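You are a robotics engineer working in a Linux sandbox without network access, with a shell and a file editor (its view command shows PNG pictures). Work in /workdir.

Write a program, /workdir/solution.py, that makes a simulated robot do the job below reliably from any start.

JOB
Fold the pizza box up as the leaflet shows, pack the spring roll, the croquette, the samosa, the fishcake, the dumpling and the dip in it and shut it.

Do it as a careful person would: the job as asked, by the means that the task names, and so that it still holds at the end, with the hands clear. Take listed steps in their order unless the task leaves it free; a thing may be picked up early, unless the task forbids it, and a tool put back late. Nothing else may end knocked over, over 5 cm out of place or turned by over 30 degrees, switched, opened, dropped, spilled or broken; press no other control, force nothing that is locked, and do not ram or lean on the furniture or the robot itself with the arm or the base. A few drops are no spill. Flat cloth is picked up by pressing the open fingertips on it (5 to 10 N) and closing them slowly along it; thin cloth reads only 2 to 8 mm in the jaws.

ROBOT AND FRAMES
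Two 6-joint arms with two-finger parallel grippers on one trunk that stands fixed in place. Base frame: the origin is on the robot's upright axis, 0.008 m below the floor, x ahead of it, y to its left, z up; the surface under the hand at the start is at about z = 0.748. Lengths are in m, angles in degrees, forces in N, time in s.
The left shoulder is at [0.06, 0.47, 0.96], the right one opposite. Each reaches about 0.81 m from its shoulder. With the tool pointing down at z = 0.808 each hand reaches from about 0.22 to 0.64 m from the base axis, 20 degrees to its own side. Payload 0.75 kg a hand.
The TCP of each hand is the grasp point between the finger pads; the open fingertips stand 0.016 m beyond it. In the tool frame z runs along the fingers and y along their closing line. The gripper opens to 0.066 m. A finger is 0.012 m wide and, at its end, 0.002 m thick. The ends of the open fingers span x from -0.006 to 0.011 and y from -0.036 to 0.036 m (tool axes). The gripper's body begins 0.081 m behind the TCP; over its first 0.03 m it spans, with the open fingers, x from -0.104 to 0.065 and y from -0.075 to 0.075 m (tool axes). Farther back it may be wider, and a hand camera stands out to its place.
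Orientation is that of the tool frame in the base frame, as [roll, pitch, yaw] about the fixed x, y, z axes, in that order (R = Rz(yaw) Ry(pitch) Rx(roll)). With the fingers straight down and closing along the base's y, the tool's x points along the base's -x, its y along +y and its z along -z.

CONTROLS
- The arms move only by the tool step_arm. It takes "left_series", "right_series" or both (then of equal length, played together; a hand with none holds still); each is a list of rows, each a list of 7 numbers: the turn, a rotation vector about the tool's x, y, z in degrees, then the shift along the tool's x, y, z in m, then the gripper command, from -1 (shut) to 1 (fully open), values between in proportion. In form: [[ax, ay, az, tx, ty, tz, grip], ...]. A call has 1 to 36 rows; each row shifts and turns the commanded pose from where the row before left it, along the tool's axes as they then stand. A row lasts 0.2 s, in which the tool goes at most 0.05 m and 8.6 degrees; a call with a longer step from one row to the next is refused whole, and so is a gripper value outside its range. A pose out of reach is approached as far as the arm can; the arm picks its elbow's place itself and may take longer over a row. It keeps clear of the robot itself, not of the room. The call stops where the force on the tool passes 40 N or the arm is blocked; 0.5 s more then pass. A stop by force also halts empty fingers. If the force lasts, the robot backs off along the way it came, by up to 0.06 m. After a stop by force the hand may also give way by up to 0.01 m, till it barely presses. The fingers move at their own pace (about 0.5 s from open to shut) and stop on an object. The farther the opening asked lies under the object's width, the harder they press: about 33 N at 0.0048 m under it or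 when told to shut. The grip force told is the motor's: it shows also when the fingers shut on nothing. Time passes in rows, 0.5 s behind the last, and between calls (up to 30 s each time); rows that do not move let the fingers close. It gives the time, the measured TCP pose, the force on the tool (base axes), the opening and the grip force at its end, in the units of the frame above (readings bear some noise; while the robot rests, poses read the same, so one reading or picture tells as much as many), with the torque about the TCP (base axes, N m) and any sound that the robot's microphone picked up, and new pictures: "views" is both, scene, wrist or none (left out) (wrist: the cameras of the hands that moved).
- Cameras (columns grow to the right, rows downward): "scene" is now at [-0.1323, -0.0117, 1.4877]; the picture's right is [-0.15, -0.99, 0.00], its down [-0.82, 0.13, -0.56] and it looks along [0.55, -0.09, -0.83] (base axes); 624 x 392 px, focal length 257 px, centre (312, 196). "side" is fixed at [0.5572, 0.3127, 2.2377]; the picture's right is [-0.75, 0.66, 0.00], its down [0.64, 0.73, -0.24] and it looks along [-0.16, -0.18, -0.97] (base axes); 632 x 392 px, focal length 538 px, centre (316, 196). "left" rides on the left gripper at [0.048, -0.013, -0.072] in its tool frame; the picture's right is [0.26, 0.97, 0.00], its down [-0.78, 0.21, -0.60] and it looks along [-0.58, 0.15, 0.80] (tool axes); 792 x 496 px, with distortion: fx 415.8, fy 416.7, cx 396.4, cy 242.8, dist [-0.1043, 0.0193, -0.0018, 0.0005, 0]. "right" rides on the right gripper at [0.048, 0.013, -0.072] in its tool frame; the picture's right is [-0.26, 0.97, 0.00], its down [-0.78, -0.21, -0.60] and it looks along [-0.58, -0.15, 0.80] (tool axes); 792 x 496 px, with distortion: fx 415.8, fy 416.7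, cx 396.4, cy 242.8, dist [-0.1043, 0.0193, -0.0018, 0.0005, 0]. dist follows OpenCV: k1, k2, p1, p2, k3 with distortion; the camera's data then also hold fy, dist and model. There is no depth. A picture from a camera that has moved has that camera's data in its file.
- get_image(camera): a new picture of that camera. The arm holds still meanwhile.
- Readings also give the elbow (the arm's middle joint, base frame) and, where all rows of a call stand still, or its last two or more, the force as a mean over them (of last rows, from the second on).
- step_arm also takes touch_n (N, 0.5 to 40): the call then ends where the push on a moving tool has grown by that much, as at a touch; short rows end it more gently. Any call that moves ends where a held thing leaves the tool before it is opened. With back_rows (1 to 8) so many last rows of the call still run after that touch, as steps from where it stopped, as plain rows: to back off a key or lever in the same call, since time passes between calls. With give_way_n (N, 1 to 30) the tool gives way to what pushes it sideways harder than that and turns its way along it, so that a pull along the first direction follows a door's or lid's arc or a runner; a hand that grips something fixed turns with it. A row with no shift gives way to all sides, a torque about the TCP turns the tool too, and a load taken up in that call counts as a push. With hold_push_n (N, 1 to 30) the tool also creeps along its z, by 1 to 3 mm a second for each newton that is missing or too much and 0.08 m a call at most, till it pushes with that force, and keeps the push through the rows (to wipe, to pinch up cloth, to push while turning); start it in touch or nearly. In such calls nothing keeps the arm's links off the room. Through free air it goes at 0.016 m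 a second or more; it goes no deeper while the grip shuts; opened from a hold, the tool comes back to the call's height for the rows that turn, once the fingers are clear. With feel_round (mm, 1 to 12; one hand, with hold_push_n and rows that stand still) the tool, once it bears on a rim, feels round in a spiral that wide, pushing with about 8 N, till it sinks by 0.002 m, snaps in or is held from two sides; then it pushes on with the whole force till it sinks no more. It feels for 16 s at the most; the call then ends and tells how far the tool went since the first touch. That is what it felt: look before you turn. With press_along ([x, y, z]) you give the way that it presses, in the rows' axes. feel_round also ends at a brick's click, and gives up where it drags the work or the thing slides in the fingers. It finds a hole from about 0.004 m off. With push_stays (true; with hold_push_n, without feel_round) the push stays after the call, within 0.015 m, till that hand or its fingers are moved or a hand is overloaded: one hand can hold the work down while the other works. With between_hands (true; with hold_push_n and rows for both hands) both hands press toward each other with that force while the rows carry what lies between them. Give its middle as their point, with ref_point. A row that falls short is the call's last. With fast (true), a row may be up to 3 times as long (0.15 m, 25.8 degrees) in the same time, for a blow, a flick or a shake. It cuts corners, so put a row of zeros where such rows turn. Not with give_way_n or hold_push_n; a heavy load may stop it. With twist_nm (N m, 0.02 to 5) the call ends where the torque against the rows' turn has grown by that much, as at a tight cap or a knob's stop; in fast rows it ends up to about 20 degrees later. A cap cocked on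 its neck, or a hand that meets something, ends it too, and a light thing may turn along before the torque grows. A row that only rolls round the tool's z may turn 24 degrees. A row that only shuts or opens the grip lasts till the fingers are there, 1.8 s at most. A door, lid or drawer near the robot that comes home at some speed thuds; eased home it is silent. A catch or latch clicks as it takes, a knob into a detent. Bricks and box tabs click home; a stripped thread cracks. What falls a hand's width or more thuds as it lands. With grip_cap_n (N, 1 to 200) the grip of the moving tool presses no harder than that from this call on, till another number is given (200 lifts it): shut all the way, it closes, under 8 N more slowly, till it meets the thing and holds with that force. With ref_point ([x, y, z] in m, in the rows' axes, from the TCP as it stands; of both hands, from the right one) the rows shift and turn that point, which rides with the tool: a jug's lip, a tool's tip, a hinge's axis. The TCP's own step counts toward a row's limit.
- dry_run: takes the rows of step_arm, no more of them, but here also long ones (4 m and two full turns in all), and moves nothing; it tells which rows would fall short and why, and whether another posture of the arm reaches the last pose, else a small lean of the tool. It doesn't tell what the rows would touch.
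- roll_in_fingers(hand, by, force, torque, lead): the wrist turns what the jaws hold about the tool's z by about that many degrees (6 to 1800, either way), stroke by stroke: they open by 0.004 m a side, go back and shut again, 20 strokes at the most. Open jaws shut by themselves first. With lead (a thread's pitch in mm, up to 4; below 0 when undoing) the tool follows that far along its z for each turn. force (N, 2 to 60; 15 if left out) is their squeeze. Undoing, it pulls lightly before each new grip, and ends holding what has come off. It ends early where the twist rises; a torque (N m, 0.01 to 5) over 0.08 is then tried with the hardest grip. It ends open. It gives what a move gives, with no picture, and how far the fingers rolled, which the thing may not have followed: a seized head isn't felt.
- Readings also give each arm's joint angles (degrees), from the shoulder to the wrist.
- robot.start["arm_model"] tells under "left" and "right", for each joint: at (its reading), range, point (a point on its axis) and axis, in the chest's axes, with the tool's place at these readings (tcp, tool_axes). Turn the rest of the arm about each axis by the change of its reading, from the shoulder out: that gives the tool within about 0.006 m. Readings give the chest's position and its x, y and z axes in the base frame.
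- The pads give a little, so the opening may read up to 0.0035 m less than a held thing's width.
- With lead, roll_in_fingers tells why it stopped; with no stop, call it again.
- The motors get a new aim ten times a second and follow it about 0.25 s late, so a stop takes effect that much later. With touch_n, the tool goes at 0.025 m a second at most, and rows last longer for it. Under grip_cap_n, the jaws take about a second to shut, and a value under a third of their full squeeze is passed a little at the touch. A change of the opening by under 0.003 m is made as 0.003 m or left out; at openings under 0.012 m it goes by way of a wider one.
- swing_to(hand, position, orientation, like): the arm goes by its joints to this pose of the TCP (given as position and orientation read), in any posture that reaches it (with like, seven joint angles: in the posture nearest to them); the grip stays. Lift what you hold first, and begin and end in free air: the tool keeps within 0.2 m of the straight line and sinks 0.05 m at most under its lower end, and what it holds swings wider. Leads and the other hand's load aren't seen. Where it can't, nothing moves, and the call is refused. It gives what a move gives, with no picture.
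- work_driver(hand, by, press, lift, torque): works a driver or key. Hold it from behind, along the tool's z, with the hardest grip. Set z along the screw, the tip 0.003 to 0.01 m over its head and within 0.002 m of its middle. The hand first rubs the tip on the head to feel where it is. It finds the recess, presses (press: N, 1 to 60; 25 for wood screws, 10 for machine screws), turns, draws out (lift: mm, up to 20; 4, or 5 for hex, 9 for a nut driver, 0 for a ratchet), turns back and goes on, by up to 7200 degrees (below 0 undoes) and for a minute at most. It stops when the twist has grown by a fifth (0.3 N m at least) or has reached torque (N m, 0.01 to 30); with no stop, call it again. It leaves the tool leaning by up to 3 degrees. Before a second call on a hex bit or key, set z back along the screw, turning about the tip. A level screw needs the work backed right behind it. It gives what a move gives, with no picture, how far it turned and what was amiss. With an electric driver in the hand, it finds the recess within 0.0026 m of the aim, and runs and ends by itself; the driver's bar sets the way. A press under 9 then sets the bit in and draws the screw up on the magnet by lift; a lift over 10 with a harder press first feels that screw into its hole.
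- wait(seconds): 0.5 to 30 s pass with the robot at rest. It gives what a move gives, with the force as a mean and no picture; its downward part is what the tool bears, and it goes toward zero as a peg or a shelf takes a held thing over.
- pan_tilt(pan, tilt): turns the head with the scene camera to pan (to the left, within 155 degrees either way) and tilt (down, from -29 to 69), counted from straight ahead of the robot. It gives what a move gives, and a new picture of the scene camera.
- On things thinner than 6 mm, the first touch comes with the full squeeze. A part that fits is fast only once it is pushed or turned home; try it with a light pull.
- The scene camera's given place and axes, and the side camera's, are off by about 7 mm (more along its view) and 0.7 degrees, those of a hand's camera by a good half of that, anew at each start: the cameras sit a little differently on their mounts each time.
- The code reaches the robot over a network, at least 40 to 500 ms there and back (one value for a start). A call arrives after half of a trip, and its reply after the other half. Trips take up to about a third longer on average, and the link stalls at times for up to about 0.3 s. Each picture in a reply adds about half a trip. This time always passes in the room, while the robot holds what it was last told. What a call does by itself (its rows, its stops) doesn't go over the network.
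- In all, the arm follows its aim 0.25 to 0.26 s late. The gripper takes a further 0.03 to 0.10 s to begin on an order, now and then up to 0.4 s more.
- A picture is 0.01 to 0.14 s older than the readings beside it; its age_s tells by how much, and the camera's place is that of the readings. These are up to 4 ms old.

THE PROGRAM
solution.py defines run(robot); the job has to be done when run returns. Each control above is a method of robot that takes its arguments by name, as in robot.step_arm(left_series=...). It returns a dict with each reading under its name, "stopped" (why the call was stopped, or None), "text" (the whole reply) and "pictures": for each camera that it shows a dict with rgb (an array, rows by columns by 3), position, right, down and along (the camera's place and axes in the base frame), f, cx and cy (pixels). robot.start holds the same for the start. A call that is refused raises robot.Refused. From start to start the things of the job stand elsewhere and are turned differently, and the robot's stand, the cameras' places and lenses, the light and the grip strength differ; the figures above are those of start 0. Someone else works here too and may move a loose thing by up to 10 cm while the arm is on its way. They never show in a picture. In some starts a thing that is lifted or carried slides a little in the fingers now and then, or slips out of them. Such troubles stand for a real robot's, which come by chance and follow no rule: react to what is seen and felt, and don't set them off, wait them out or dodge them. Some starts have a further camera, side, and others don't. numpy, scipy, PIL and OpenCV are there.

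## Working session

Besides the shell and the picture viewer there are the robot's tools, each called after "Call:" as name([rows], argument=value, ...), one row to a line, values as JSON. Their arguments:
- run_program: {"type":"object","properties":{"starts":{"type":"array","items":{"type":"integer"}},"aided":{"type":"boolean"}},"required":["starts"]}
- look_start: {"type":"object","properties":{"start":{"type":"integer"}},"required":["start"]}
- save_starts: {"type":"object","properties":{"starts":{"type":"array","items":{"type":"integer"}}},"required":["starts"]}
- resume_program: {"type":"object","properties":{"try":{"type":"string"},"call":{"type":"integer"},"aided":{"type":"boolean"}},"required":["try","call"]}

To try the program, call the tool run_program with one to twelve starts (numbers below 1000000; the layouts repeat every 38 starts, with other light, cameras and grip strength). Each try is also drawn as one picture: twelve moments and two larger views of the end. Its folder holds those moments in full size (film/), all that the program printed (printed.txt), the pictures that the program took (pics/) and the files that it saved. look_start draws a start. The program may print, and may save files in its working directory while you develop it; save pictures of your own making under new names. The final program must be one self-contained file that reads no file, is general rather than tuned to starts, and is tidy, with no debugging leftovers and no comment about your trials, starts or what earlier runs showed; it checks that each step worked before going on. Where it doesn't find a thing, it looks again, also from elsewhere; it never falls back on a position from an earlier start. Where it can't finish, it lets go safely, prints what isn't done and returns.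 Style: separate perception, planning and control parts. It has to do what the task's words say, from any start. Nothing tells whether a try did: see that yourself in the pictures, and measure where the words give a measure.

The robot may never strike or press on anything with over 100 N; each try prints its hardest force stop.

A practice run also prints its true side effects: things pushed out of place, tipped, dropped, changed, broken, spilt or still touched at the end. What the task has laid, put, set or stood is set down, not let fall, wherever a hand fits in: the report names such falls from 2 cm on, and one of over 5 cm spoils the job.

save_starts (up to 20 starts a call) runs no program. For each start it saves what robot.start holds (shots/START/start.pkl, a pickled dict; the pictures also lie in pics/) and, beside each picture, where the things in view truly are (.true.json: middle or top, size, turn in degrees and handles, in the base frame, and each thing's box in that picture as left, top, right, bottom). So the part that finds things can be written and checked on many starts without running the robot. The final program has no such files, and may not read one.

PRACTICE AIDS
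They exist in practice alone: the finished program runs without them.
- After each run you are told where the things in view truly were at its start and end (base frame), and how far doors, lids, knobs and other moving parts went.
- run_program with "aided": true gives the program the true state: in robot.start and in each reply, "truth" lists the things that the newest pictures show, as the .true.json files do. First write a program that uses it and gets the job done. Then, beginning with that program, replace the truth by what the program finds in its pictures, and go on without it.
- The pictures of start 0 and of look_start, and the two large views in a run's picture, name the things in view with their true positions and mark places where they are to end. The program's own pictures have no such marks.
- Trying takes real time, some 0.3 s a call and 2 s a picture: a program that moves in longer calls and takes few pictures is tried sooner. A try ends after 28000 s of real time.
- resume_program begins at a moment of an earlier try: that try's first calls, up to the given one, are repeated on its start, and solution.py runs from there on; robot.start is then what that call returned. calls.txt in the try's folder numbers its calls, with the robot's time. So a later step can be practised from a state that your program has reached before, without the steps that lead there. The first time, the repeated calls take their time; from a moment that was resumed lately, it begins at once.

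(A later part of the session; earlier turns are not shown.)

```bash
cd /workdir && cat src/a_geom.py src/b_model.py src/e_arm.py
```

```text
"""Folds a flat pizza box blank, packs six foods in it and shuts it.

The parts, in this order: geometry, models of the robot and the things,
perception, planning, and control (one arm, then the job).
"""

import re
from collections import namedtuple
from contextlib import suppress
from functools import cache, cached_property, partial
from itertools import combinations, product

import cv2
import numpy as np
from scipy.ndimage import distance_transform_edt, label, map_coordinates
from scipy.optimize import least_squares
from scipy.signal import fftconvolve
from scipy.sparse.csgraph import shortest_path
from scipy.spatial import ConvexHull
from scipy.spatial.distance import cdist
from scipy.spatial.transform import Rotation


class Setback(Exception):
    """Something could not be found, planned or done."""


# ===========================================================================
# Geometry (metres and degrees; poses are 4 x 4 matrices or stacks of them)
# ===========================================================================

X, Y, Z = np.eye(3)
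SAME = np.eye(4)


def unit(v):
    v = np.asarray(v, float)
    return v / np.maximum(np.linalg.norm(v, axis=-1, keepdims=True), 1e-12)


def shift(x=0.0, y=0.0, z=0.0):
    pose = np.tile(SAME, np.broadcast(x, y, z).shape + (1, 1))
    pose[..., 0, 3], pose[..., 1, 3], pose[..., 2, 3] = x, y, z
    return pose


def turn(axis, degrees):
    x, y, z = axis
    cross = np.array([[0, -z, y, 0], [z, 0, -x, 0], [-y, x, 0, 0], [0, 0, 0, 0]])
    angle = np.radians(np.asarray(degrees, float))[..., None, None]
    return SAME + np.sin(angle) * cross + (1 - np.cos(angle)) * (cross @ cross)


def flat_pose(x, y, z, yaw):
    return shift(x, y, z) @ turn(Z, yaw)


def step_pose(step):
    """Pose from a rotation vector and a shift."""
    pose = shift(*step[3:])
    pose[:3, :3] = cv2.Rodrigues(np.radians(step[:3]))[0]
    return pose


def step_of(pose):
    return np.r_[Rotation.from_matrix(pose[:3, :3]).as_rotvec(degrees=True), pose[:3, 3]]


def axes(z, x):
    """Orientation with the given z axis whose x axis lies nearest to the given one."""
    z = unit(z)
    x = unit(x - z * np.dot(x, z))
    pose = SAME.copy()
    pose[:3, :3] = np.column_stack([x, np.cross(z, x), z])
    return pose


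def inverse(pose):
    return np.linalg.inv(pose)


def place(pose):
    return pose[..., :3, 3]


def yaw_of(pose):
    return np.degrees(np.arctan2(pose[..., 1, 0], pose[..., 0, 0]))


def apply(pose, points):
    """Takes rows of points from a frame to its parent."""
    return np.asarray(points, float) @ pose[..., :3, :3].swapaxes(-1, -2) + pose[..., None, :3, 3]


def between(start, end, metres, degrees):
    """Poses after start up to end, no farther apart than the given shift and turn."""
    step = step_of(inverse(start) @ end)
    count = int(np.ceil(max(np.linalg.norm(step[3:]) / metres, np.linalg.norm(step[:3]) / degrees, 1)))
    return [start @ step_pose(step * (i + 1) / count) for i in range(count)]


def is_near(pose, other, metres=0.02, degrees=8):
    return len(between(pose, other, metres, degrees)) == 1


def rectangle(x, y):
    return np.array([(x, -y), (x, y), (-x, y), (-x, -y)])


def circle(radius, corners=12):
    angles = np.arange(corners) * 2 * np.pi / corners
    return radius * np.column_stack([np.cos(angles), np.sin(angles)])


def at_height(outline, z):
    return np.column_stack([outline, np.full(len(outline), z)])


def rim_of(outline, spacing):
    """Points along the sides of an anticlockwise outline, and the outward direction at each."""
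    points, outward = [], []
    corners = at_height(outline, 0)
    for a, b in zip(corners, np.roll(corners, -1, 0)):
        count = int(np.linalg.norm(b - a) / spacing)
        points += [a + (b - a) * (i + 0.5) / count for i in range(count)]
        outward += [np.cross(unit(b - a), Z)] * count
    return np.reshape(points, (-1, 3)), np.reshape(outward, (-1, 3))


class Solid:
    """A convex body, given by the planes of its faces."""

    def __init__(self, planes):
        self.planes = planes

    @classmethod
    def prism(cls, outline, low, high):
        hull = ConvexHull(np.vstack([at_height(outline, low), at_height(outline, high)]))
        return cls(np.unique(hull.equations.round(7) + 0.0, axis=0))

    def at(self, frame):
        return Solid(self.planes @ inverse(frame))

    def heights(self, points):
        """How far the points lie above each face; the first axis counts the faces."""
        flat = self.planes[:, :3] @ points.reshape(-1, 3).T + self.planes[:, 3:]
        return flat.reshape(-1, *points.shape[:-1])

    def distance(self, points):
        return self.heights(points).max(0)

    def hit(self, origin, rays):
        """How far along each unit ray from the origin the body is met."""
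        closing = -self.planes[:, :3] @ rays.T
        closing[abs(closing) < 1e-12] = 1e-12
        crossing = self.heights(origin[None]) / closing
        enters = np.where(closing > 0, crossing, 0).max(0)
        leaves = np.where(closing < 0, crossing, np.inf).min(0)
        return np.where((enters < leaves) & (leaves > 0), enters, np.inf)


def depth_behind(solids, origin, points):
    """How far behind each point the line of sight first meets a solid; negative where the point is hidden."""
    ranges = np.linalg.norm(points - origin, axis=1)
    rays = (points - origin) / ranges[:, None]
    return np.min([solid.hit(origin, rays) for solid in solids], axis=0) - ranges


# ===========================================================================
# Model: the robot
# ===========================================================================
# Hand poses are those of the point midway between the fingertips, with the tool's axes.

HANDS = ("left", "right")
OTHER = {"left": "right", "right": "left"}
SIGN = {"left": 1, "right": -1, "near": -1, "far": 1}
SHOULDER = {side: np.array([0.06, 0.47 * SIGN[side], 0.96]) for side in HANDS}
UPPER_ARM, FOREARM = np.array([0.0595, 0, 0.3]), 0.3
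CROOK = np.degrees(np.arctan2(UPPER_ARM[0], UPPER_ARM[2]))
TIP = shift(0.0027, 0, 0.016)  # the fingertips in the tool frame
WRIST_TO_TIP = shift(z=0.1997) @ TIP
FULL_GAP = 0.066
DOWN = turn(Y, 180)
JOINT_LOW = np.array([-170, -100, CROOK + 12, -170, 10, -174])  # short of the stops and of singular postures
JOINT_HIGH = np.array([170, 69.5, 172, 170, 125, 174])
JOINT_STOPS = np.array([179, 71.5, 179, 179, 128, 179])
CAMERA_MOUNT = {side: shift(0.0457, -0.0127 * SIGN[side], -0.0885)
                @ axes((-0.5767, 0.1527 * SIGN[side], 0.8026), np.array([0.2559 * SIGN[side], 0.9667, 0]))
                for side in HANDS}

# Balls (x, y, z, radius) that fill the hand; those of a finger ride on its jaw.
FINGER_BALLS = np.array([(0, 0.001, -0.003, 0.003), (0, 0.002, -0.015, 0.006)] + [
    (s * x, y, z, r) for s in (1, -1)
    for x, y, z, r in ((0.007, 0.005, -0.03, 0.007), (0.011, 0.01, -0.046, 0.009), (0.015, 0.015, -0.066, 0.013))])
HAND_BALLS = np.vstack([
    FINGER_BALLS, FINGER_BALLS * [1, -1, 1, 1],
    [(x, s * y, z, 0.014) for x in (-0.012, 0.012) for s in (1, -1) for y, z in ((0.025, -0.1), (0.064, -0.108))],
    [(0.051, 0.012, -0.101, 0.013), (0.051, -0.012, -0.101, 0.013), (-0.092, 0, -0.136, 0.03),
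     (-0.02, 0, -0.136, 0.033), (0, 0, -0.175, 0.043), (0, 0, -0.216, 0.04)]])
BALL_JAW = np.r_[np.repeat([0.5, -0.5], len(FINGER_BALLS)), np.zeros(len(HAND_BALLS) - 2 * len(FINGER_BALLS))]
LINK_SHARES = np.linspace(0, 1, 7)[1:, None]
BALL_RADII = np.r_[HAND_BALLS[:, 3], np.full(2 * len(LINK_SHARES), 0.042)]

PLATFORM = Solid.prism([(-0.18, 0.77), (0.18, 0.77), (0.18, 0.809), (0.179, 0.81), (-0.18, 0.81)], -0.62, 0.62).at(turn(X, 90))
ROBOT_BODY = [PLATFORM] + [Solid.prism(circle(radius, 8) + SHOULDER[side][:2], 0.8, top)
                           for side in HANDS for radius, top in ((0.105, 0.9), (0.06, 1.0))]


def arm_chain(side, q):
    """Elbow, wrist and hand pose at the joint angles q."""
    q = np.moveaxis(q, -1, 0)
    elbow = shift(*SHOULDER[side]) @ turn(Z, q[0]) @ turn(Y, q[1]) @ shift(*UPPER_ARM)
    wrist = elbow @ turn(Y, q[2]) @ shift(z=FOREARM)
    return place(elbow), place(wrist), wrist @ turn(Z, q[3]) @ turn(Y, q[4]) @ turn(Z, q[5]) @ WRIST_TO_TIP


def forward(side, q):
    return arm_chain(side, q)[2]


def joints_for(side, hand):
    """Elbow-up joint angles for a hand pose; beyond its reach the elbow comes out overstretched."""
    x, y, z = np.moveaxis(place(hand @ inverse(WRIST_TO_TIP)) - SHOULDER[side], -1, 0)
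    upper = np.linalg.norm(UPPER_ARM)
    cosine = (x * x + y * y + z * z - upper ** 2 - FOREARM ** 2) / (2 * upper * FOREARM)
    bend = np.arccos(np.clip(cosine, -1, 1)) - np.arccosh(np.maximum(cosine, 1))
    lean = np.arctan2(np.hypot(x, y), z) - np.arctan2(FOREARM * np.sin(bend), upper + FOREARM * np.cos(bend))
    waist, lean, bend = np.degrees([np.arctan2(y, x), lean, bend])
    m = turn(Y, -lean - bend) @ turn(Z, -waist) @ hand
    wrist = np.degrees([np.arctan2(m[..., 1, 2], m[..., 0, 2]), np.arccos(np.clip(m[..., 2, 2], -1, 1)),
                        np.arctan2(m[..., 2, 1], -m[..., 2, 0])])
    return np.stack([waist, lean - CROOK, bend + CROOK, *wrist], -1)


def hand_balls(hand, gap):
    return apply(hand, HAND_BALLS[:, :3] + np.multiply.outer(gap, BALL_JAW)[..., None] * Y)


def arm_balls(side, q, gap):
    """Middles of the balls of BALL_RADII: hand, forearm and upper arm."""
    elbow, wrist, hand = arm_chain(side, q)
    links = [a[..., None, :] + LINK_SHARES * (b - a)[..., None, :] for a, b in ((wrist, elbow), (elbow, SHOULDER[side]))]
    return np.concatenate([hand_balls(hand, gap), *links], -2)


def read_joints(reply, side):
    """Joint angles that go with the hand pose which the motors report."""
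    roll, pitch, yaw = reply[f"{side}_orientation"]
    return joints_for(side, flat_pose(*reply[f"{side}_position"], yaw) @ turn(Y, pitch) @ turn(X, roll) @ TIP)


# ===========================================================================
# Model: the box
# ===========================================================================
# The box frame lies in the middle of the floor panel, half way through the card, with y
# toward the lid and x away from the robot. Outlines are given as on the flat blank.

CARD = 0.003
HALF_WIDTH, HALF_LENGTH, WALL_HEIGHT = 0.1015, 0.1067, 0.0514
Panel = namedtuple("Panel", "parent crease width outline solid")


def box_panels():
    panels = {}

    def add(name, parent, crease, outward, outline):
        outline = np.array(outline)[ConvexHull(outline).vertices]
        panels[name] = Panel(parent, shift(*crease) @ axes(Z, outward), ((outline - crease) @ outward[:2]).max(),
                             outline, Solid.prism(outline, -CARD / 2, CARD / 2))

    def across(name, parent, outward, inner, outer):
        add(name, parent, (0, inner[1]), outward, [(s * x, y) for x, y in (inner, outer) for s in (1, -1)])

    across("floor", None, Y, (HALF_WIDTH, -HALF_LENGTH), (HALF_WIDTH, HALF_LENGTH))
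    across("front wall", "floor", -Y, (0.103, -HALF_LENGTH), (0.103, -0.1578))
    across("wall top", "front wall", -Y, (0.103, -0.1578), (0.0985, -0.1644))
    across("inner wall", "wall top", -Y, (0.0985, -0.1644), (0.0965, -0.2127))
    across("back wall", "floor", Y, (0.102, HALF_LENGTH), (0.102, 0.158))
    across("lid", "back wall", Y, (0.0965, 0.158), (0.0965, 0.36))
    across("lid flap", "lid", Y, (0.093, 0.36), (0.083, 0.403))
    for name in "near", "far":
        s = np.array([SIGN[name], 1])
        add(f"{name} tab", "inner wall", s * (0.056, -0.2127), -Y,
            s * [(0.038, -0.2127), (0.041, -0.2155), (0.072, -0.2155), (0.075, -0.2127)])
        add(f"{name} side", "floor", s * (HALF_WIDTH, 0), s[0] * X,
            s * [(HALF_WIDTH, -0.1032), (0.1529, -0.1032), (0.1529, 0.1032), (HALF_WIDTH, 0.1032)])
        for end, e in ("front", s * (1, -1)), ("back", s):
            add(f"{name} {end} ear", f"{name} side", e * (0.1285, 0.1032), e[1] * Y,
                e * [(0.1055, 0.1032), (0.1515, 0.1032), (0.1515, 0.1415), (0.142, 0.1612), (0.1055, 0.1612)])
        add(f"{name} wing", "lid", s * (0.0965, 0.273), s[0] * X,
            s * [(0.0965, 0.163), (0.113, 0.1695), (0.122, 0.178), (0.132, 0.193), (0.141, 0.21),
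                 (0.141, 0.337), (0.0965, 0.3535)])
    return panels


PANELS = box_panels()
SIDES = ("near side", "far side")
EARS = ("near front ear", "far front ear", "near back ear", "far back ear")
FRONT = ("front wall", "wall top", "inner wall")
BACK = ("back wall", "lid")
LID = (*BACK, "lid flap")
WINGS = ("far wing", "near wing")


def carried_by(names):
    """The named panels and all that hang on them."""
    found = set(names)
    for name, panel in PANELS.items():
        if panel.parent in found:
            found.add(name)
    return found


class Box:
    """Where the box is and how far each panel is folded at its crease."""

    def __init__(self, frame, angles=None):
        self.frame = frame
        self.angles = dict.fromkeys(PANELS, 0.0) | (angles or {})

    def folded(self, angles):
        return Box(self.frame, self.angles | angles)

    def placed(self, frame):
        return Box(frame, self.angles)

    def crease(self, name, angle):
        """Frame in the middle of a crease: x runs out along the panel when folded by the angle, z is its inner face."""
        panel = PANELS[name]
        return self.panel_frame(panel.parent) @ panel.crease @ turn(-Y, angle)

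    def panel_frame(self, name):
        """Takes a panel's points from the flat blank to the base frame."""
        if name == "floor":
            return self.frame
        return self.crease(name, self.angles[name]) @ inverse(PANELS[name].crease)

    @cached_property
    def frames(self):
        return np.stack(np.broadcast_arrays(*[self.panel_frame(name) for name in PANELS]), -3)

    @cached_property
    def solids(self):
        return [panel.solid.at(frame) for panel, frame in zip(PANELS.values(), self.frames)]


# ===========================================================================
# Model: the other things (frames on the surface that they stand on)
# ===========================================================================

BOARD_OUTLINE, BOARD_HEIGHT = rectangle(0.095, 0.155), 0.01
BOARD = Solid.prism(BOARD_OUTLINE, -0.05, BOARD_HEIGHT)

# The leaflet is a tent. Its frame lies in the middle of the printed face's foot, with x into the tent.
LEAFLET = Solid.prism([(0, 0), (0.193, 0), (0.0965, 0.265)], -0.21, 0.21).at(turn(X, 90))
LEAFLET_FACE = turn(Y, 20) @ axes(-X, -Y)
LEAFLET_PICTURES = [rectangle(0.0358, 0.0358) + (0.0998, 0.0493),
                    np.array([(-0.0903, 0.0135), (-0.0447, 0.0505), (-0.0443, 0.0675), (-0.108, 0.0935),
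                              (-0.154, 0.058), (-0.1545, 0.0405)]),
                    np.array([(0.153, 0.1265), (0.1875, 0.1515), (0.138, 0.1705), (0.1015, 0.1455)])]


# A food's outline and height, the share of its height where it is widest, its colour (red over blue and over green,
# as logarithms, against the table's), the turn after which it looks the same, the turn from one good grip to the next,
# the jaws' gap in such a grip, and its place in the box.
Food = namedtuple("Food", "outline height widest tint period grip_step gap slot")


def rounded_bar(length, width):
    ends = circle(width / 2) @ turn(Z, 15)[:2, :2] * (0.6, 1.035)
    return ends + np.sign(ends) * (length / 2 - 0.29 * width, 0)


def rounded_triangle(radius):
    return circle(radius, 9)[:, ::-1] * np.tile([[1], [0.67], [0.67]], (3, 1))


FOODS = {
    "spring roll": Food(rounded_bar(0.085, 0.027), 0.024, 0.5, (0.8, 0.31), 180, 180, 0.024, (-0.052, 0.035)),
    "croquette": Food(rounded_bar(0.056, 0.029), 0.026, 0.5, (1.0, 0.43), 180, 180, 0.028, (0.052, 0.02)),
    "samosa": Food(rounded_triangle(0.0305), 0.02, 0.5, (0.8, 0.24), 120, 60, 0.049, (0.004, 0.056)),
    "fishcake": Food(circle(0.0245), 0.018, 0.5, (0.8, 0.34), 1, 30, 0.046, (0.0, -0.004)),
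    "dumpling": Food(circle(0.0225), 0.026, 0.45, (0.04, 0.0), 1, 30, 0.039, (0.038, -0.046)),
    "dip": Food(circle(0.0225), 0.031, 1.0, (-0.12, 0.0), 1, 30, 0.039, (-0.038, -0.046)),
}
FOOD_SOLIDS = {name: Solid.prism(food.outline, -0.02, food.height) for name, food in FOODS.items()}


class World:
    """What is known of the things on the table."""

    def __init__(self, box, board, leaflet):
        self.box, self.board, self.leaflet = box, board, leaflet
        self.foods = {}  # frames by name
        self.table_map = None

    @property
    def table_height(self):
        return self.board[2, 3]

    def solids(self):
        return self.box.solids + [FOOD_SOLIDS[name].at(frame) for name, frame in self.foods.items()]

    def in_box(self, frame):
        return all(abs(place(inverse(self.box.frame) @ frame)[:2]) < HALF_WIDTH)

    def on_surface(self, frame):
        """The frame brought to the height of what lies under it."""
        on_board = all(abs(place(inverse(self.board) @ frame)[:2]) < BOARD_OUTLINE.max(0))
        return shift(z=self.table_height + (BOARD_HEIGHT if on_board else CARD * self.in_box(frame)) - frame[2, 3]) @ frame

    def update_box(self, box):
        """What lies in the box has moved with it."""
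        motion = box.frame @ inverse(self.box.frame)
        self.foods |= {name: motion @ frame for name, frame in self.foods.items() if self.in_box(frame)}
        self.box = box


# ===========================================================================
# Control: the arms
# ===========================================================================

JOINT_STIFFNESS = np.array([80, 220, 200, 80, 100, 20])  # N m a radian
MOST_ROWS = 36
EMPTY_GAP = 0.0008  # jaws that read less than this hold nothing


class Rig:
    """The robot's arms and cameras, and its newest readings."""

    def __init__(self, robot):
        self.robot, self.reply, self.calibration = robot, robot.start, Calibration()
        self.arms = {side: Arm(self, side) for side in HANDS}
        self.clicks = 0

    def call(self, control, **arguments):
        try:
            reply = getattr(self.robot, control)(**arguments)
        except self.robot.Refused as refusal:
            raise Setback(f"the robot refused {control}: {refusal}") from refusal
        self.clicks += reply.get("heard", "").count("click")
        return reply

    def wait(self, seconds):
        self.reply = self.call("wait", seconds=seconds)

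    def views(self, cameras):
        self.wait(0.5)
        return [View(self.reply | self.call("get_image", camera=camera), camera, self.calibration) for camera in cameras]


class Arm:
    """Moves the true fingertips of one soft arm, allowing for sag, friction and wanted forces."""

    def __init__(self, rig, side):
        self.rig, self.side = rig, side
        self.trim = np.zeros(6)  # what is left of the following error, learnt on the way
        self.heading = np.zeros(6)  # the way each joint last turned, from -1 to 1
        self.force, self.finger = np.zeros(3), 0
        self.gap_asked = FULL_GAP
        self.carrying = False  # whether it matters if a thing leaves the jaws
        self.goal = self.read()  # joint angles as they should read
        self.command = forward(side, self.goal + self.give(self.goal)[0]) @ inverse(TIP)
        if np.linalg.norm(step_of(DOWN @ self.command)[:3]) < 3:
            self.command[:3, :3] = DOWN[:3, :3]

    def read(self):
        return read_joints(self.rig.reply, self.side)

    @property
    def offsets(self):
        return self.rig.calibration.offsets[self.side]

    @property
    def joints(self):
        return self.goal + self.offsets

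    @property
    def aim(self):
        return forward(self.side, self.joints)

    @property
    def hand(self):
        return forward(self.side, self.read() + self.offsets)

    @property
    def gap(self):
        return self.rig.reply[f"{self.side}_finger_gap"]

    @property
    def balls(self):
        return arm_balls(self.side, self.joints, self.gap)

    def fingertip(self, finger):
        return place(self.hand @ shift(y=finger * self.gap / 2))

    def finger_toward(self, direction):
        return np.sign(self.aim[:3, 1] @ direction)

    def give(self, q):
        """Lead that each joint needs against the arm's weight, and against its friction."""
        elbow, wrist, hand = arm_chain(self.side, q)
        load = (8.7 * elbow + 8.9 * wrist + 2.9 * place(hand) - 20.5 * SHOULDER[self.side]) @ turn(Z, q[0])[:3, 0]
        return np.array([0, 0.4 - 0.24 * load, -0.3, 0, 0, 0]), np.array([0.33, 0.11 * abs(load), 0.42, 0.05, 0.07, 0.3])

    def rows_to(self, q):
        """Rows that bring the read joint angles to q while the fingertips exert the present force."""
        self.heading = np.clip(self.heading + (q - self.goal) / 0.25, -1, 1)
        self.goal = q
        sag, friction = self.give(q)
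        lead = friction * self.heading
        if self.force.any():
            points = place(forward(self.side, q + np.eye(7, 6) / 100) @ shift(y=self.finger * self.gap / 2))
            push = np.degrees((points[:6] - points[6]) @ self.force / np.radians(0.01) / JOINT_STIFFNESS)
            lead = push + np.where(lead * push < 0, lead * np.exp(-(push / friction) ** 2), lead)
        rows, ahead = [], np.minimum(q + sag + lead + self.trim, JOINT_STOPS)
        for pose in between(self.command, forward(self.side, ahead) @ inverse(TIP), 0.049, 8.5):
            rows.append([*step_of(inverse(self.command) @ pose).tolist(), 2 * self.gap_asked / FULL_GAP - 1])
            self.command = pose
        return rows

    def follow(self, path, gap=None, squeeze=None, push=None, finger=None):
        """Goes through true joint angles.

        The jaws go to the gap with the squeeze (N) at most. The push (N, base axes) is built up on the way,
        at the finger on that side of the tool's y axis or, with 0, at both. What is left out stays as it was.
        """
        self.gap_asked = self.gap_asked if gap is None else float(np.clip(gap, 0, FULL_GAP))
        self.finger = self.finger if finger is None else finger
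        options = {} if squeeze is None else {"grip_cap_n": float(squeeze)}
        steps = list(zip(path, np.linspace(self.force, self.force if push is None else push, len(path) + 1)[1:]))
        while steps:
            rows, sources = [], []
            for i, (q, self.force) in enumerate(steps):
                rows += self.rows_to(q - self.offsets)
                sources += [i] * (len(rows) - len(sources))
                if len(rows) > MOST_ROWS - 4:
                    break
            self.rig.reply = reply = self.rig.call("step_arm", **{f"{self.side}_series": rows}, **options)
            trouble = reply["stopped"]
            if not trouble:
                steps = steps[sources[-1] + 1:]
                continue
            self.take_stock()
            if self.carrying or "left the tool" not in trouble:
                self.force = np.zeros(3)
                raise Setback(f"the {self.side} arm was {trouble}")
            steps = steps[sources[min(int(re.search(r"row (\d+)", trouble)[1]), len(rows)) - 1]:]

    def take_stock(self):
        """At a stop the robot commands the pose that it measures, from which the shoulder then sags."""
        self.goal = self.read()
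        self.command = forward(self.side, self.goal + self.give(self.goal)[0] * (0, 0.68, 0, 0, 0, 0)) @ inverse(TIP)
        self.trim = np.zeros(6)

    def move(self, *poses, metres=0.02, degrees=5, **options):
        """Goes straight from pose to pose, by at most the given metres and degrees a row."""
        steps = [step for pair in zip((self.aim, *poses), poses) for step in between(*pair, metres, degrees)]
        path = joints_for(self.side, np.array(steps))
        if joint_margin(path - self.offsets).min() < -4:
            raise Setback(f"a pose is out of the {self.side} arm's reach")
        self.follow(path, **options)

    def back_off(self, distance, **options):
        self.move(self.aim @ shift(z=-distance), **options)

    def stay(self, rows=3, **options):
        self.follow([self.joints] * rows, **options)

    @property
    def lag(self):
        return np.linalg.norm(place(self.hand) - place(self.aim))

    def settle(self, within=0.0015):
        """Takes up the following error in free air."""
        for _ in range(4):
            if self.lag < within:
                return
            lag = self.goal - self.read()
            self.trim += lag * [0.8, 0.8, 0.8, 0.5, 0.5, 0.5]
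            self.heading = np.clip(self.heading + lag / 0.15, -1, 1)
            self.stay(1)

    def press(self, push, finger=0):
        """Builds up a push on what the fingertips touch, at the depth where they are found to bear."""
        self.stay(push=0.4 * push, finger=finger)
        short = (self.fingertip(finger) - place(self.aim @ shift(y=finger * self.gap / 2))) @ unit(push)
        self.move(*[shift(*short * unit(push)) @ self.aim] * 3, push=push)

    def shut(self, squeeze):
        """Closes the jaws till they come to rest."""
        for _ in range(6):
            before = self.gap
            self.stay(4, gap=0, squeeze=squeeze)
            if self.gap < CARD or self.gap > before - 0.0005:
                return

    def grip_card(self):
        self.shut(25)
        if not EMPTY_GAP < self.gap < 0.012:
            raise Setback(f"the {self.side} hand missed the card")

    def let_go(self, gap):
        """Stops pushing before the jaws open, so that the fingers neither jump nor drag."""
        if self.force.any():
            self.move(*[shift(z=0.003) @ self.aim] * 2, push=0)
        self.stay(gap=gap)
```

```bash
cd /workdir && cat src/f_bench.py src/g_fold.py
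```

```text
# ===========================================================================
# Control: looking, travelling, holding and moving the box
# ===========================================================================

class Bench:
    """The robot at the table, with what it knows of the things there."""

    def __init__(self, robot):
        self.rig = Rig(robot)
        self.arms = self.rig.arms
        self.world = self.planner = None
        self.held = None  # the way in which a hand now holds the box still
        self.seen_at = None  # the readings at the last look
        self.doubt = {}  # for the creases that were worked since that look, the ranges in which their angles lie
        self.surveys = 0

    @property
    def box(self):
        return self.world.box

    def expect(self, angles):
        self.world.box = self.box.folded(angles)

    def survey(self):
        """Finds the things from high up, then calibrates arms and cameras on close views of them."""
        views = self.high_views()
        fingers = {side: match_fingers([view for view in views if view.camera == side]) for side in HANDS}
        for view in views:
            view.hidden = view.robot_mask()
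        learn_table_colour(views)
        world = find_things(views, TABLE_GUESS)
        learn_table_colour(views, world)
        world = calibrate(views, fingers, world, (40, 30, 20, 10))
        self.adopt(calibrate(views, fingers, find_things(views, world.table_height), (15, 10, 6)))
        self.adopt(calibrate(views + self.close_views(), fingers, self.world, (30, 15, 8, 5)))
        learn_table_colour(views, self.world)
        self.world.table_map = map_table(views, self.world)
        self.world.foods = find_foods([view for view in views if view.camera != "left"], FOODS, place(self.world.board),
                                      0.16, self.world.table_height + BOARD_HEIGHT)
        surveyed = self.box.frame
        self.look(self.arms["left"])
        if not is_near(surveyed, self.box.frame, 0.012, 4):
            raise Setback("the blank does not lie where it was first seen")

    def high_views(self):
        """Views over the whole table, each time from somewhat other places."""
        views = []
        for side in reversed(HANDS):
            arm = self.arms[side]
            self.rig.calibration.offsets[side] = np.zeros(6)
            for q in joints_for(side, survey_poses(side, self.surveys)):
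                arm.follow(joint_line(arm.joints, q), gap=FULL_GAP)
                views += self.rig.views([side])
        self.surveys += 1
        return views + self.rig.views(["scene"])

    def close_views(self):
        views = []
        targets = [place(self.world.board), *apply(self.box.frame, [(x, y, 0) for x in (-0.07, 0.07) for y in (-0.13, 0.15)])]
        for side, arm in self.arms.items():
            stances = self.planner.viewpoints(side, targets[side == "left":], 0.22)
            for q in sorted(most_varied(stances, [arm.joints], 5), key=lambda q: -q[5] * SIGN[side]):
                self.travel(arm, forward(side, q))
                views += self.rig.views([side])
            self.rest(arm)
        return views

    def adopt(self, world):
        self.world, self.planner = world, Planner(world, self.rig.calibration)

    def travel(self, arm, pose, gap=None):
        route = self.planner.route(arm.side, arm.joints, joints_for(arm.side, pose), max(arm.gap, gap or 0),
                                   self.arms[OTHER[arm.side]].balls)
        arm.follow(route, gap=gap)

    def rest(self, arm):
        pose = self.planner.rest_pose(arm.side)
        if np.linalg.norm(place(pose) - place(arm.aim)) > 0.005:
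            self.travel(arm, pose, FULL_GAP)

    def rest_arms(self):
        for arm in self.arms.values() if self.world else ():
            self.rest(arm)

    def look(self, arm, roam=True):
        """Finds the box anew, and the angles of the creases in doubt; if need be, the arm looks from elsewhere."""
        views, stances = self.rig.views([arm.side, OTHER[arm.side], "scene"]), [arm.joints]
        while True:
            try:
                self.world.update_box(track_box(views, self.world, self.doubt))
                self.seen_at, self.doubt = self.rig.reply, {}
                return
            except Setback:
                targets = [place(self.box.crease(name, 0)) for name in self.doubt] or [place(self.box.frame)]
                fresh = most_varied(self.planner.viewpoints(arm.side, targets, 0.28), stances, 1)
                if not roam or not fresh or len(stances) > 3:
                    raise
            stances += fresh
            self.travel(arm, forward(arm.side, stances[-1]), FULL_GAP)
            views = self.rig.views([arm.side, "scene"]) + [view for view in views if view.camera in HANDS]

    def stand_back(self, arm):
        """Rests the arms and looks. Rough angles from the head camera first let them find their way round the box."""
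        self.world.box = search_angles(self.rig.views(["scene"]), self.box, self.doubt)
        self.rest(arm)
        if self.held is None:
            self.rest_arms()
        self.look(arm)

    def let_go(self):
        """Both hands stop pushing, open a little and draw back from whatever they touch; the one that holds goes last."""
        for arm in sorted(self.arms.values(), key=lambda arm: arm.force.any()):
            with suppress(Setback):
                arm.let_go(arm.gap + 0.02 * (arm.gap > EMPTY_GAP))
                if self.world and place(arm.aim)[2] < self.world.table_height + 0.27:
                    arm.back_off(0.03)
                    arm.back_off(0.04)
        self.held = None

    def hover(self, way):
        """Brings a hand to the start of a way and looks from there; tells whether the box was where it was expected."""
        arm, expected = self.arms[way.side], self.box.frame @ way.keys[0]
        if self.seen_at is not self.rig.reply or not is_near(arm.aim, expected):
            self.travel(arm, expected, way.gap)
            self.look(arm)
            if not is_near(self.box.frame @ way.keys[0], expected):
                return False
            if not is_near(arm.aim, expected):
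                self.travel(arm, expected, way.gap)
        return True

    def get_ready(self, task):
        """Brings the box to where the task can be done and the hands to their starts; gives the option chosen."""
        least = EASILY
        for _ in range(6):
            option = self.planner.choose(task, self.held, least)
            if option is None:
                self.move_box([task, *folds_left(self.box)])
                least = BARELY
                continue
            work, hold = option[0], next((way for way in option if way.press), None)
            if hold is not self.held:
                self.release_hold()
            if hold is None:
                self.rest(self.arms[OTHER[work.side]])
            if (hold is self.held or self.take_hold(hold)) and self.hover(work):
                return option
        raise Setback("the box did not stay where it was needed")

    def take_hold(self, way):
        arm = self.arms[way.side]
        self.rest(self.arms[OTHER[way.side]])
        if not self.hover(way):
            return False
        start, pose = self.box.frame @ way.keys[:2]
        arm.move(start, pose @ shift(z=-0.008), gap=way.gap)
        arm.settle(0.002)
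        arm.move(pose, metres=0.004)
        if way.gap < FULL_GAP:
            arm.shut(200)
        arm.press(-way.press * Z)
        self.held = way
        return True

    def release_hold(self):
        if self.held:
            way, self.held = self.held, None
            arm = self.arms[way.side]
            arm.let_go(way.gap)
            arm.move(arm.aim @ inverse(way.keys[1]) @ way.keys[0])

    def slip_under(self, arm, path, hinge, degrees):
        """The holding hand tips the box about a line across it, so that the other one gets under an edge that lay flat."""
        holder, axis = self.arms[self.held.side], self.box.frame @ shift(y=hinge)
        level = holder.aim
        arm.move(shift(z=0.008) @ path[0], gap=0, squeeze=10)
        arm.settle()
        holder.stay(2, push=0)
        holder.move(*[axis @ turn(X, degrees) @ inverse(axis) @ level] * 3, metres=0.005, degrees=1.5)
        snap(holder.side,'scene') #DBG
        arm.move(*path, metres=0.005)
        snap(arm.side,'scene') #DBG
        holder.move(level, metres=0.005, degrees=1.5)
        holder.press(-self.held.press * Z)

    def grip_side(self, way, radius):
        """Grips a side from above, standing it up if it leans out; gives the radius at which it is held."""
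        arm, name = self.arms[way.side], way.pose.args[0]
        outward = self.box.crease(name, self.box.angles[name])[:3, 0] * (1, 1, 0)
        aside = shift(*outward * WALL_HEIGHT / 2)
        radius = radius if self.box.angles[name] > 60 else 0.009
        arm.move(*aside @ way.pose(self.box, 90, radius, [0.07 - radius] * 2), gap=0.03 + 0.06 * np.linalg.norm(outward))
        arm.move(aside @ way.pose(self.box, 90, radius))
        arm.settle(0.002)
        arm.move(way.pose(self.box, 90, radius), metres=0.004, gap=0, squeeze=15)
        arm.grip_card()
        return radius

    def move_box(self, tasks):
        """Slides the box to a place that suits the tasks: by a side if one stands, else by pressing on the blank."""
        self.release_hold()
        sides = standing_sides(self.box)
        way, path = self.planner.find_move(tasks)
        if is_near(path[0], path[-1], 0.006, 2):
            return
        arm = self.arms[way.side]
        self.rest(self.arms[OTHER[way.side]])
        if not self.hover(way):
            return
        self.doubt = {name: (20, 100) for name in sides if self.box.angles["front wall"] < 70}
        if sides:
            self.grip_side(way, 0.025)
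        else:
            arm.move(way.pose(self.box, 0.07, 0.012, 0), gap=way.gap)
            arm.move(way.pose(self.box, 0.07, CARD / 2, 0), metres=0.004)
            arm.press(-6 * Z)
        grip = inverse(self.box.frame) @ arm.aim
        arm.move(*path[1:] @ grip, metres=0.01, degrees=2.5)
        self.world.update_box(self.box.placed(path[-1]))
        if sides:
            arm.settle(0.002)
        arm.let_go(max(arm.gap, 0.03))
        arm.move(path[-1] @ way.keys[0])
        self.look(arm)


# ===========================================================================
# Control: folding the tray
# ===========================================================================

def attempts(is_done, complaint, count=3):
    """Counts off attempts till the work is done."""
    for attempt in range(count):
        if is_done():
            return
        yield attempt
    if not is_done():
        raise Setback(complaint)


def bends(bench, name, wanted):
    """Counts off attempts till a crease keeps the wanted angle; after repeated ones a little less will do."""
    for allowance in 0, 0, 3:
        if bench.box.angles[name] > wanted - allowance:
            return
        yield allowance
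    if bench.box.angles[name] < wanted - 10:
        raise Setback(f"the {name} does not stay folded")


def pry_once(bench, way):
    """One fingertip pins the card by the crease; the other presses on the panel's edge and lifts it as the hand leans."""
    arm, name = bench.arms[way.side], way.pose.args[0]
    angle, crease = bench.box.angles[name], Box(bench.box.frame).crease(name, 0)
    span = PANELS[name].width * np.cos(np.radians(angle)) + CARD / 2 * np.sin(np.radians(angle))
    inside = min(0.062 - span, 0.015 if angle < 20 else FULL_GAP)
    pose, pin = partial(way.pose, bench.box), arm.finger_toward(-crease[:3, 0])
    leans = np.arange(24, 40, 2)
    ease = bench.planner.ease(way.side, pose(inside, -PRESS_DEPTH, leans, 0.056), FULL_GAP, bench.planner.things())
    squeeze, push = (7, -12 * Z) if name in EARS else (14, -17 * Z - 3 * crease[:3, 0])

    def lean_to(lean, width, **options):
        arm.move(*[pose(inside, arm.fingertip(pin)[2] - crease[2, 3], lean, width)] * 3, degrees=2.5, finger=pin, **options)

    bench.doubt = {name: (0, angle + 50)}
    lean = -5.5 if angle < 12 else -1
    arm.move(pose(inside, 0.05, lean, FULL_GAP), pose(inside, 0.0135, lean, FULL_GAP), gap=FULL_GAP)
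    arm.settle()
    if angle < 12:  # the outer fingertip has to lie as low as it can, so it feels for the table first
        arm.move(pose(inside, 0.005, lean, FULL_GAP), metres=0.005)
        arm.stay(push=-6 * Z, finger=-pin)
        table, lean = arm.fingertip(-pin)[2], 0
        arm.move(*[pose(inside, table + CARD - crease[2, 3], lean, FULL_GAP)] * 3, degrees=3, push=push, finger=pin)
        for wanted in 0.0012, -0.0003:
            lean -= np.degrees((arm.fingertip(-pin)[2] - table - wanted) / FULL_GAP)
            lean_to(lean, FULL_GAP)
    else:
        arm.move(pose(inside, CARD / 2, lean, FULL_GAP), metres=0.005)
        arm.press(push, pin)
    lean_to(lean, FULL_GAP - 0.005, gap=FULL_GAP - 0.016, squeeze=squeeze)
    st=lambda:'[%d g%.1f f%.0f F%d]'%(lean,arm.gap*1e3,bench.rig.reply[arm.side+'_finger_force'],bench.rig.reply[arm.side+'_wrist_force'][2]) #DBG
    s=st() #DBG
    for lean in np.linspace(lean, max(leans[ease > 0], default=22), 6)[1:]:
        lean_to(lean, arm.gap - 0.001, gap=max(arm.gap - 0.01, inside + 0.014), squeeze=squeeze)
        s+=st() #DBG
    bench.rig.wait(10)
    dbg(s); snap(arm.side) #DBG
    lean_to(lean, arm.gap, push=-5 * Z)
    lean_to(lean, FULL_GAP, gap=FULL_GAP)
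    arm.move(*[shift(z=0.004) @ arm.aim] * 2, push=0)
    arm.move(pose(inside, 0.06, 0, FULL_GAP), bench.box.frame @ way.keys[0])
    bench.look(arm)


def pry_up(bench, side):
    """Lifts a side off the table; each time its crease keeps a little more of the bend."""
    for _ in attempts(lambda: bench.box.angles[side] > 40, f"the {side} would not come up", 10):
        ear = max(carried_by([side]) - {side}, key=bench.box.angles.get)
        if bench.box.angles[side] > 7:
            task = pry_task(side)
        else:
            task = ear_root_task(ear) if bench.box.angles[ear] > 12 else ear_lift_task(side)
        pry_once(bench, bench.get_ready(task)[0])


def overfold(arm, pose, start, top, seconds):
    """Card springs back, so a crease is held well beyond square for a while."""
    arm.move(*pose(np.linspace(start, top, int((top - start) / 6) + 2)), degrees=8)
    arm.rig.wait(seconds)
    snap(arm.side,'scene',OTHER[arm.side]) #DBG
    arm.move(*pose(np.linspace(top, 93, 10)), degrees=8)
    arm.let_go(0.03)
    arm.back_off(0.045)


def fold_sides(bench):
    for name in bench.planner.sides_in_order():
        for _ in bends(bench, name, 72):
            pry_up(bench, name)
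            way, = bench.get_ready(side_fold_task(name))
            arm, pose = bench.arms[way.side], partial(way.pose, bench.box)
            bench.doubt = {name: (20, 110)}
            radius = bench.grip_side(way, 0.03)
            if radius < 0.03:
                arm.move(*pose([125, 80], radius), degrees=4)
                arm.stay(2, gap=0.02)
                arm.move(pose(78, 0.03), metres=0.006)
                arm.grip_card()
            overfold(arm, partial(pose, radius=0.03), 90, OVERFOLD[name], 20)
            bench.expect(dict.fromkeys(carried_by([name]), 0) | {name: 85})
            bench.look(arm)


def twist(bench, way, name, box, seconds):
    """Grips an upright panel from above and turns it about its crease, which then lies as in the given box."""
    arm, angle = bench.arms[way.side], bench.box.angles[name]
    aside = shift(*place(way.pose(bench.box, angle)) - place(way.pose(box, angle)))
    arm.move(*aside @ way.pose(box, angle, back=[0.04, 0]), gap=way.gap)
    arm.settle()
    arm.grip_card()
    overfold(arm, partial(way.pose, box), angle, OVERFOLD[name], seconds)
    bench.expect({name: 90})
    bench.look(arm)


def fold_ears(bench):
    for name in EARS:
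        side = PANELS[name].parent
        for _ in bends(bench, name, 84 if "back" in name else 75):
            way, _ = bench.get_ready(ear_task(name, *rounded_angles(bench.box, [name])))
            bench.doubt = {side: (60, 110), name: (0, 130)}
            twist(bench, way, name, bench.box.folded({side: 90}), 20)


def roll_front_over(bench, wedge):
    """Shut fingers lift the front; opened, one curls it over the ears while the other stands the wall up."""
    arm, pose = bench.arms[wedge.side], partial(wedge.pose, bench.box)
    bench.slip_under(arm, pose([-0.222, -0.207], 0.005, [32, 38]), 0.4, -3.2)
    snap('right') #DBG
    arm.move(*pose([-0.192, -0.175, -0.15], [0.022, 0.043, 0.063], 40), metres=0.008)
    snap('right') #DBG
    arm.move(pose(-0.15, 0.063, 43, -0.026), gap=0.052, metres=0.012)
    arm.move(*pose([-0.119, -0.092, -0.071, -0.069], [0.072, 0.068, 0.061, 0.049], 43, -0.026), metres=0.006)
    snap('right') #DBG


def pinch_front(bench, pinch):
    """The hand pinches the inner wall ever lower against the front wall, and so also feels where that stands."""
    arm, helper, box = bench.arms[pinch.side], bench.arms[OTHER[pinch.side]], bench.box

    def astride(gap, z):
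        return pinch.pose(box, gap / 2 - HALF_LENGTH - 0.002, z, 0)

    bench.travel(arm, astride(0.043, 0.085), pinch.gap)
    arm.settle()
    arm.move(astride(0.043, 0.052), metres=0.008)
    for gap, z in (0.043, 0.05), (0.04, 0.036), (0.035, 0.025), (0.031, 0.014), (0.029, 0.007), (0.022, 0.007):
        arm.move(*[astride(gap, z)] * 3, gap=gap, squeeze=200 if z < 0.01 else 15, push=-5 * Z * (z > 0.02), finger=0)
        snap('left') #DBG
    helper.back_off(0.09)
    bench.expect(dict.fromkeys(FRONT, 90))
    arm.move(*[astride(0.011, 0.007)] * 6, gap=0)
    snap('left') #DBG
    bench.rest(helper)
    snap('left') #DBG
    _, face, _ = apply(inverse(box.frame), arm.fingertip(arm.finger_toward(-box.frame[:3, 1])))[0]
    bench.world.update_box(bench.box.placed(box.frame @ shift(y=face + HALF_LENGTH + 0.001)))
    arm.stay(gap=0.03)
    arm.back_off(0.08, metres=0.012)


def press_tabs_in(bench, way):
    arm, pose = bench.arms[way.side], partial(way.pose, bench.box, lean=0)
    bench.travel(arm, bench.box.frame @ way.keys[0], 0)
    snap('left') #DBG
    for aside, newtons in (0, 22), (0.003, 26), (-0.003, 26):
        arm.move(pose(WALL_TOP_EDGE + aside, 0.061))
        arm.settle()
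        arm.move(pose(WALL_TOP_EDGE + aside, 0.054), metres=0.004)
        arm.press(-12 * Z)
        arm.stay(5, push=-newtons * Z)
        snap('left') #DBG
        arm.stay(4, push=0)
        arm.move(pose(WALL_TOP_EDGE + aside, 0.085))
        if bench.rig.clicks:
            return


def fold_front(bench):
    """The front is locked once its tabs have been heard to click."""
    for _ in attempts(lambda: bench.rig.clicks, "the tabs of the front wall do not click in"):
        wedge, _, pinch, press = bench.get_ready(front_task())
        bench.doubt = dict.fromkeys(FRONT, (0, 90))
        roll_front_over(bench, wedge)
        bench.expect({"front wall": 88, "wall top": 65, "inner wall": 55})
        bench.release_hold()
        pinch_front(bench, pinch)
        press_tabs_in(bench, press)
        if not bench.rig.clicks:
            bench.stand_back(bench.arms[press.side])
    bench.expect(dict.fromkeys(SIDES + EARS[:2] + FRONT, 90))
    bench.doubt = {}
```

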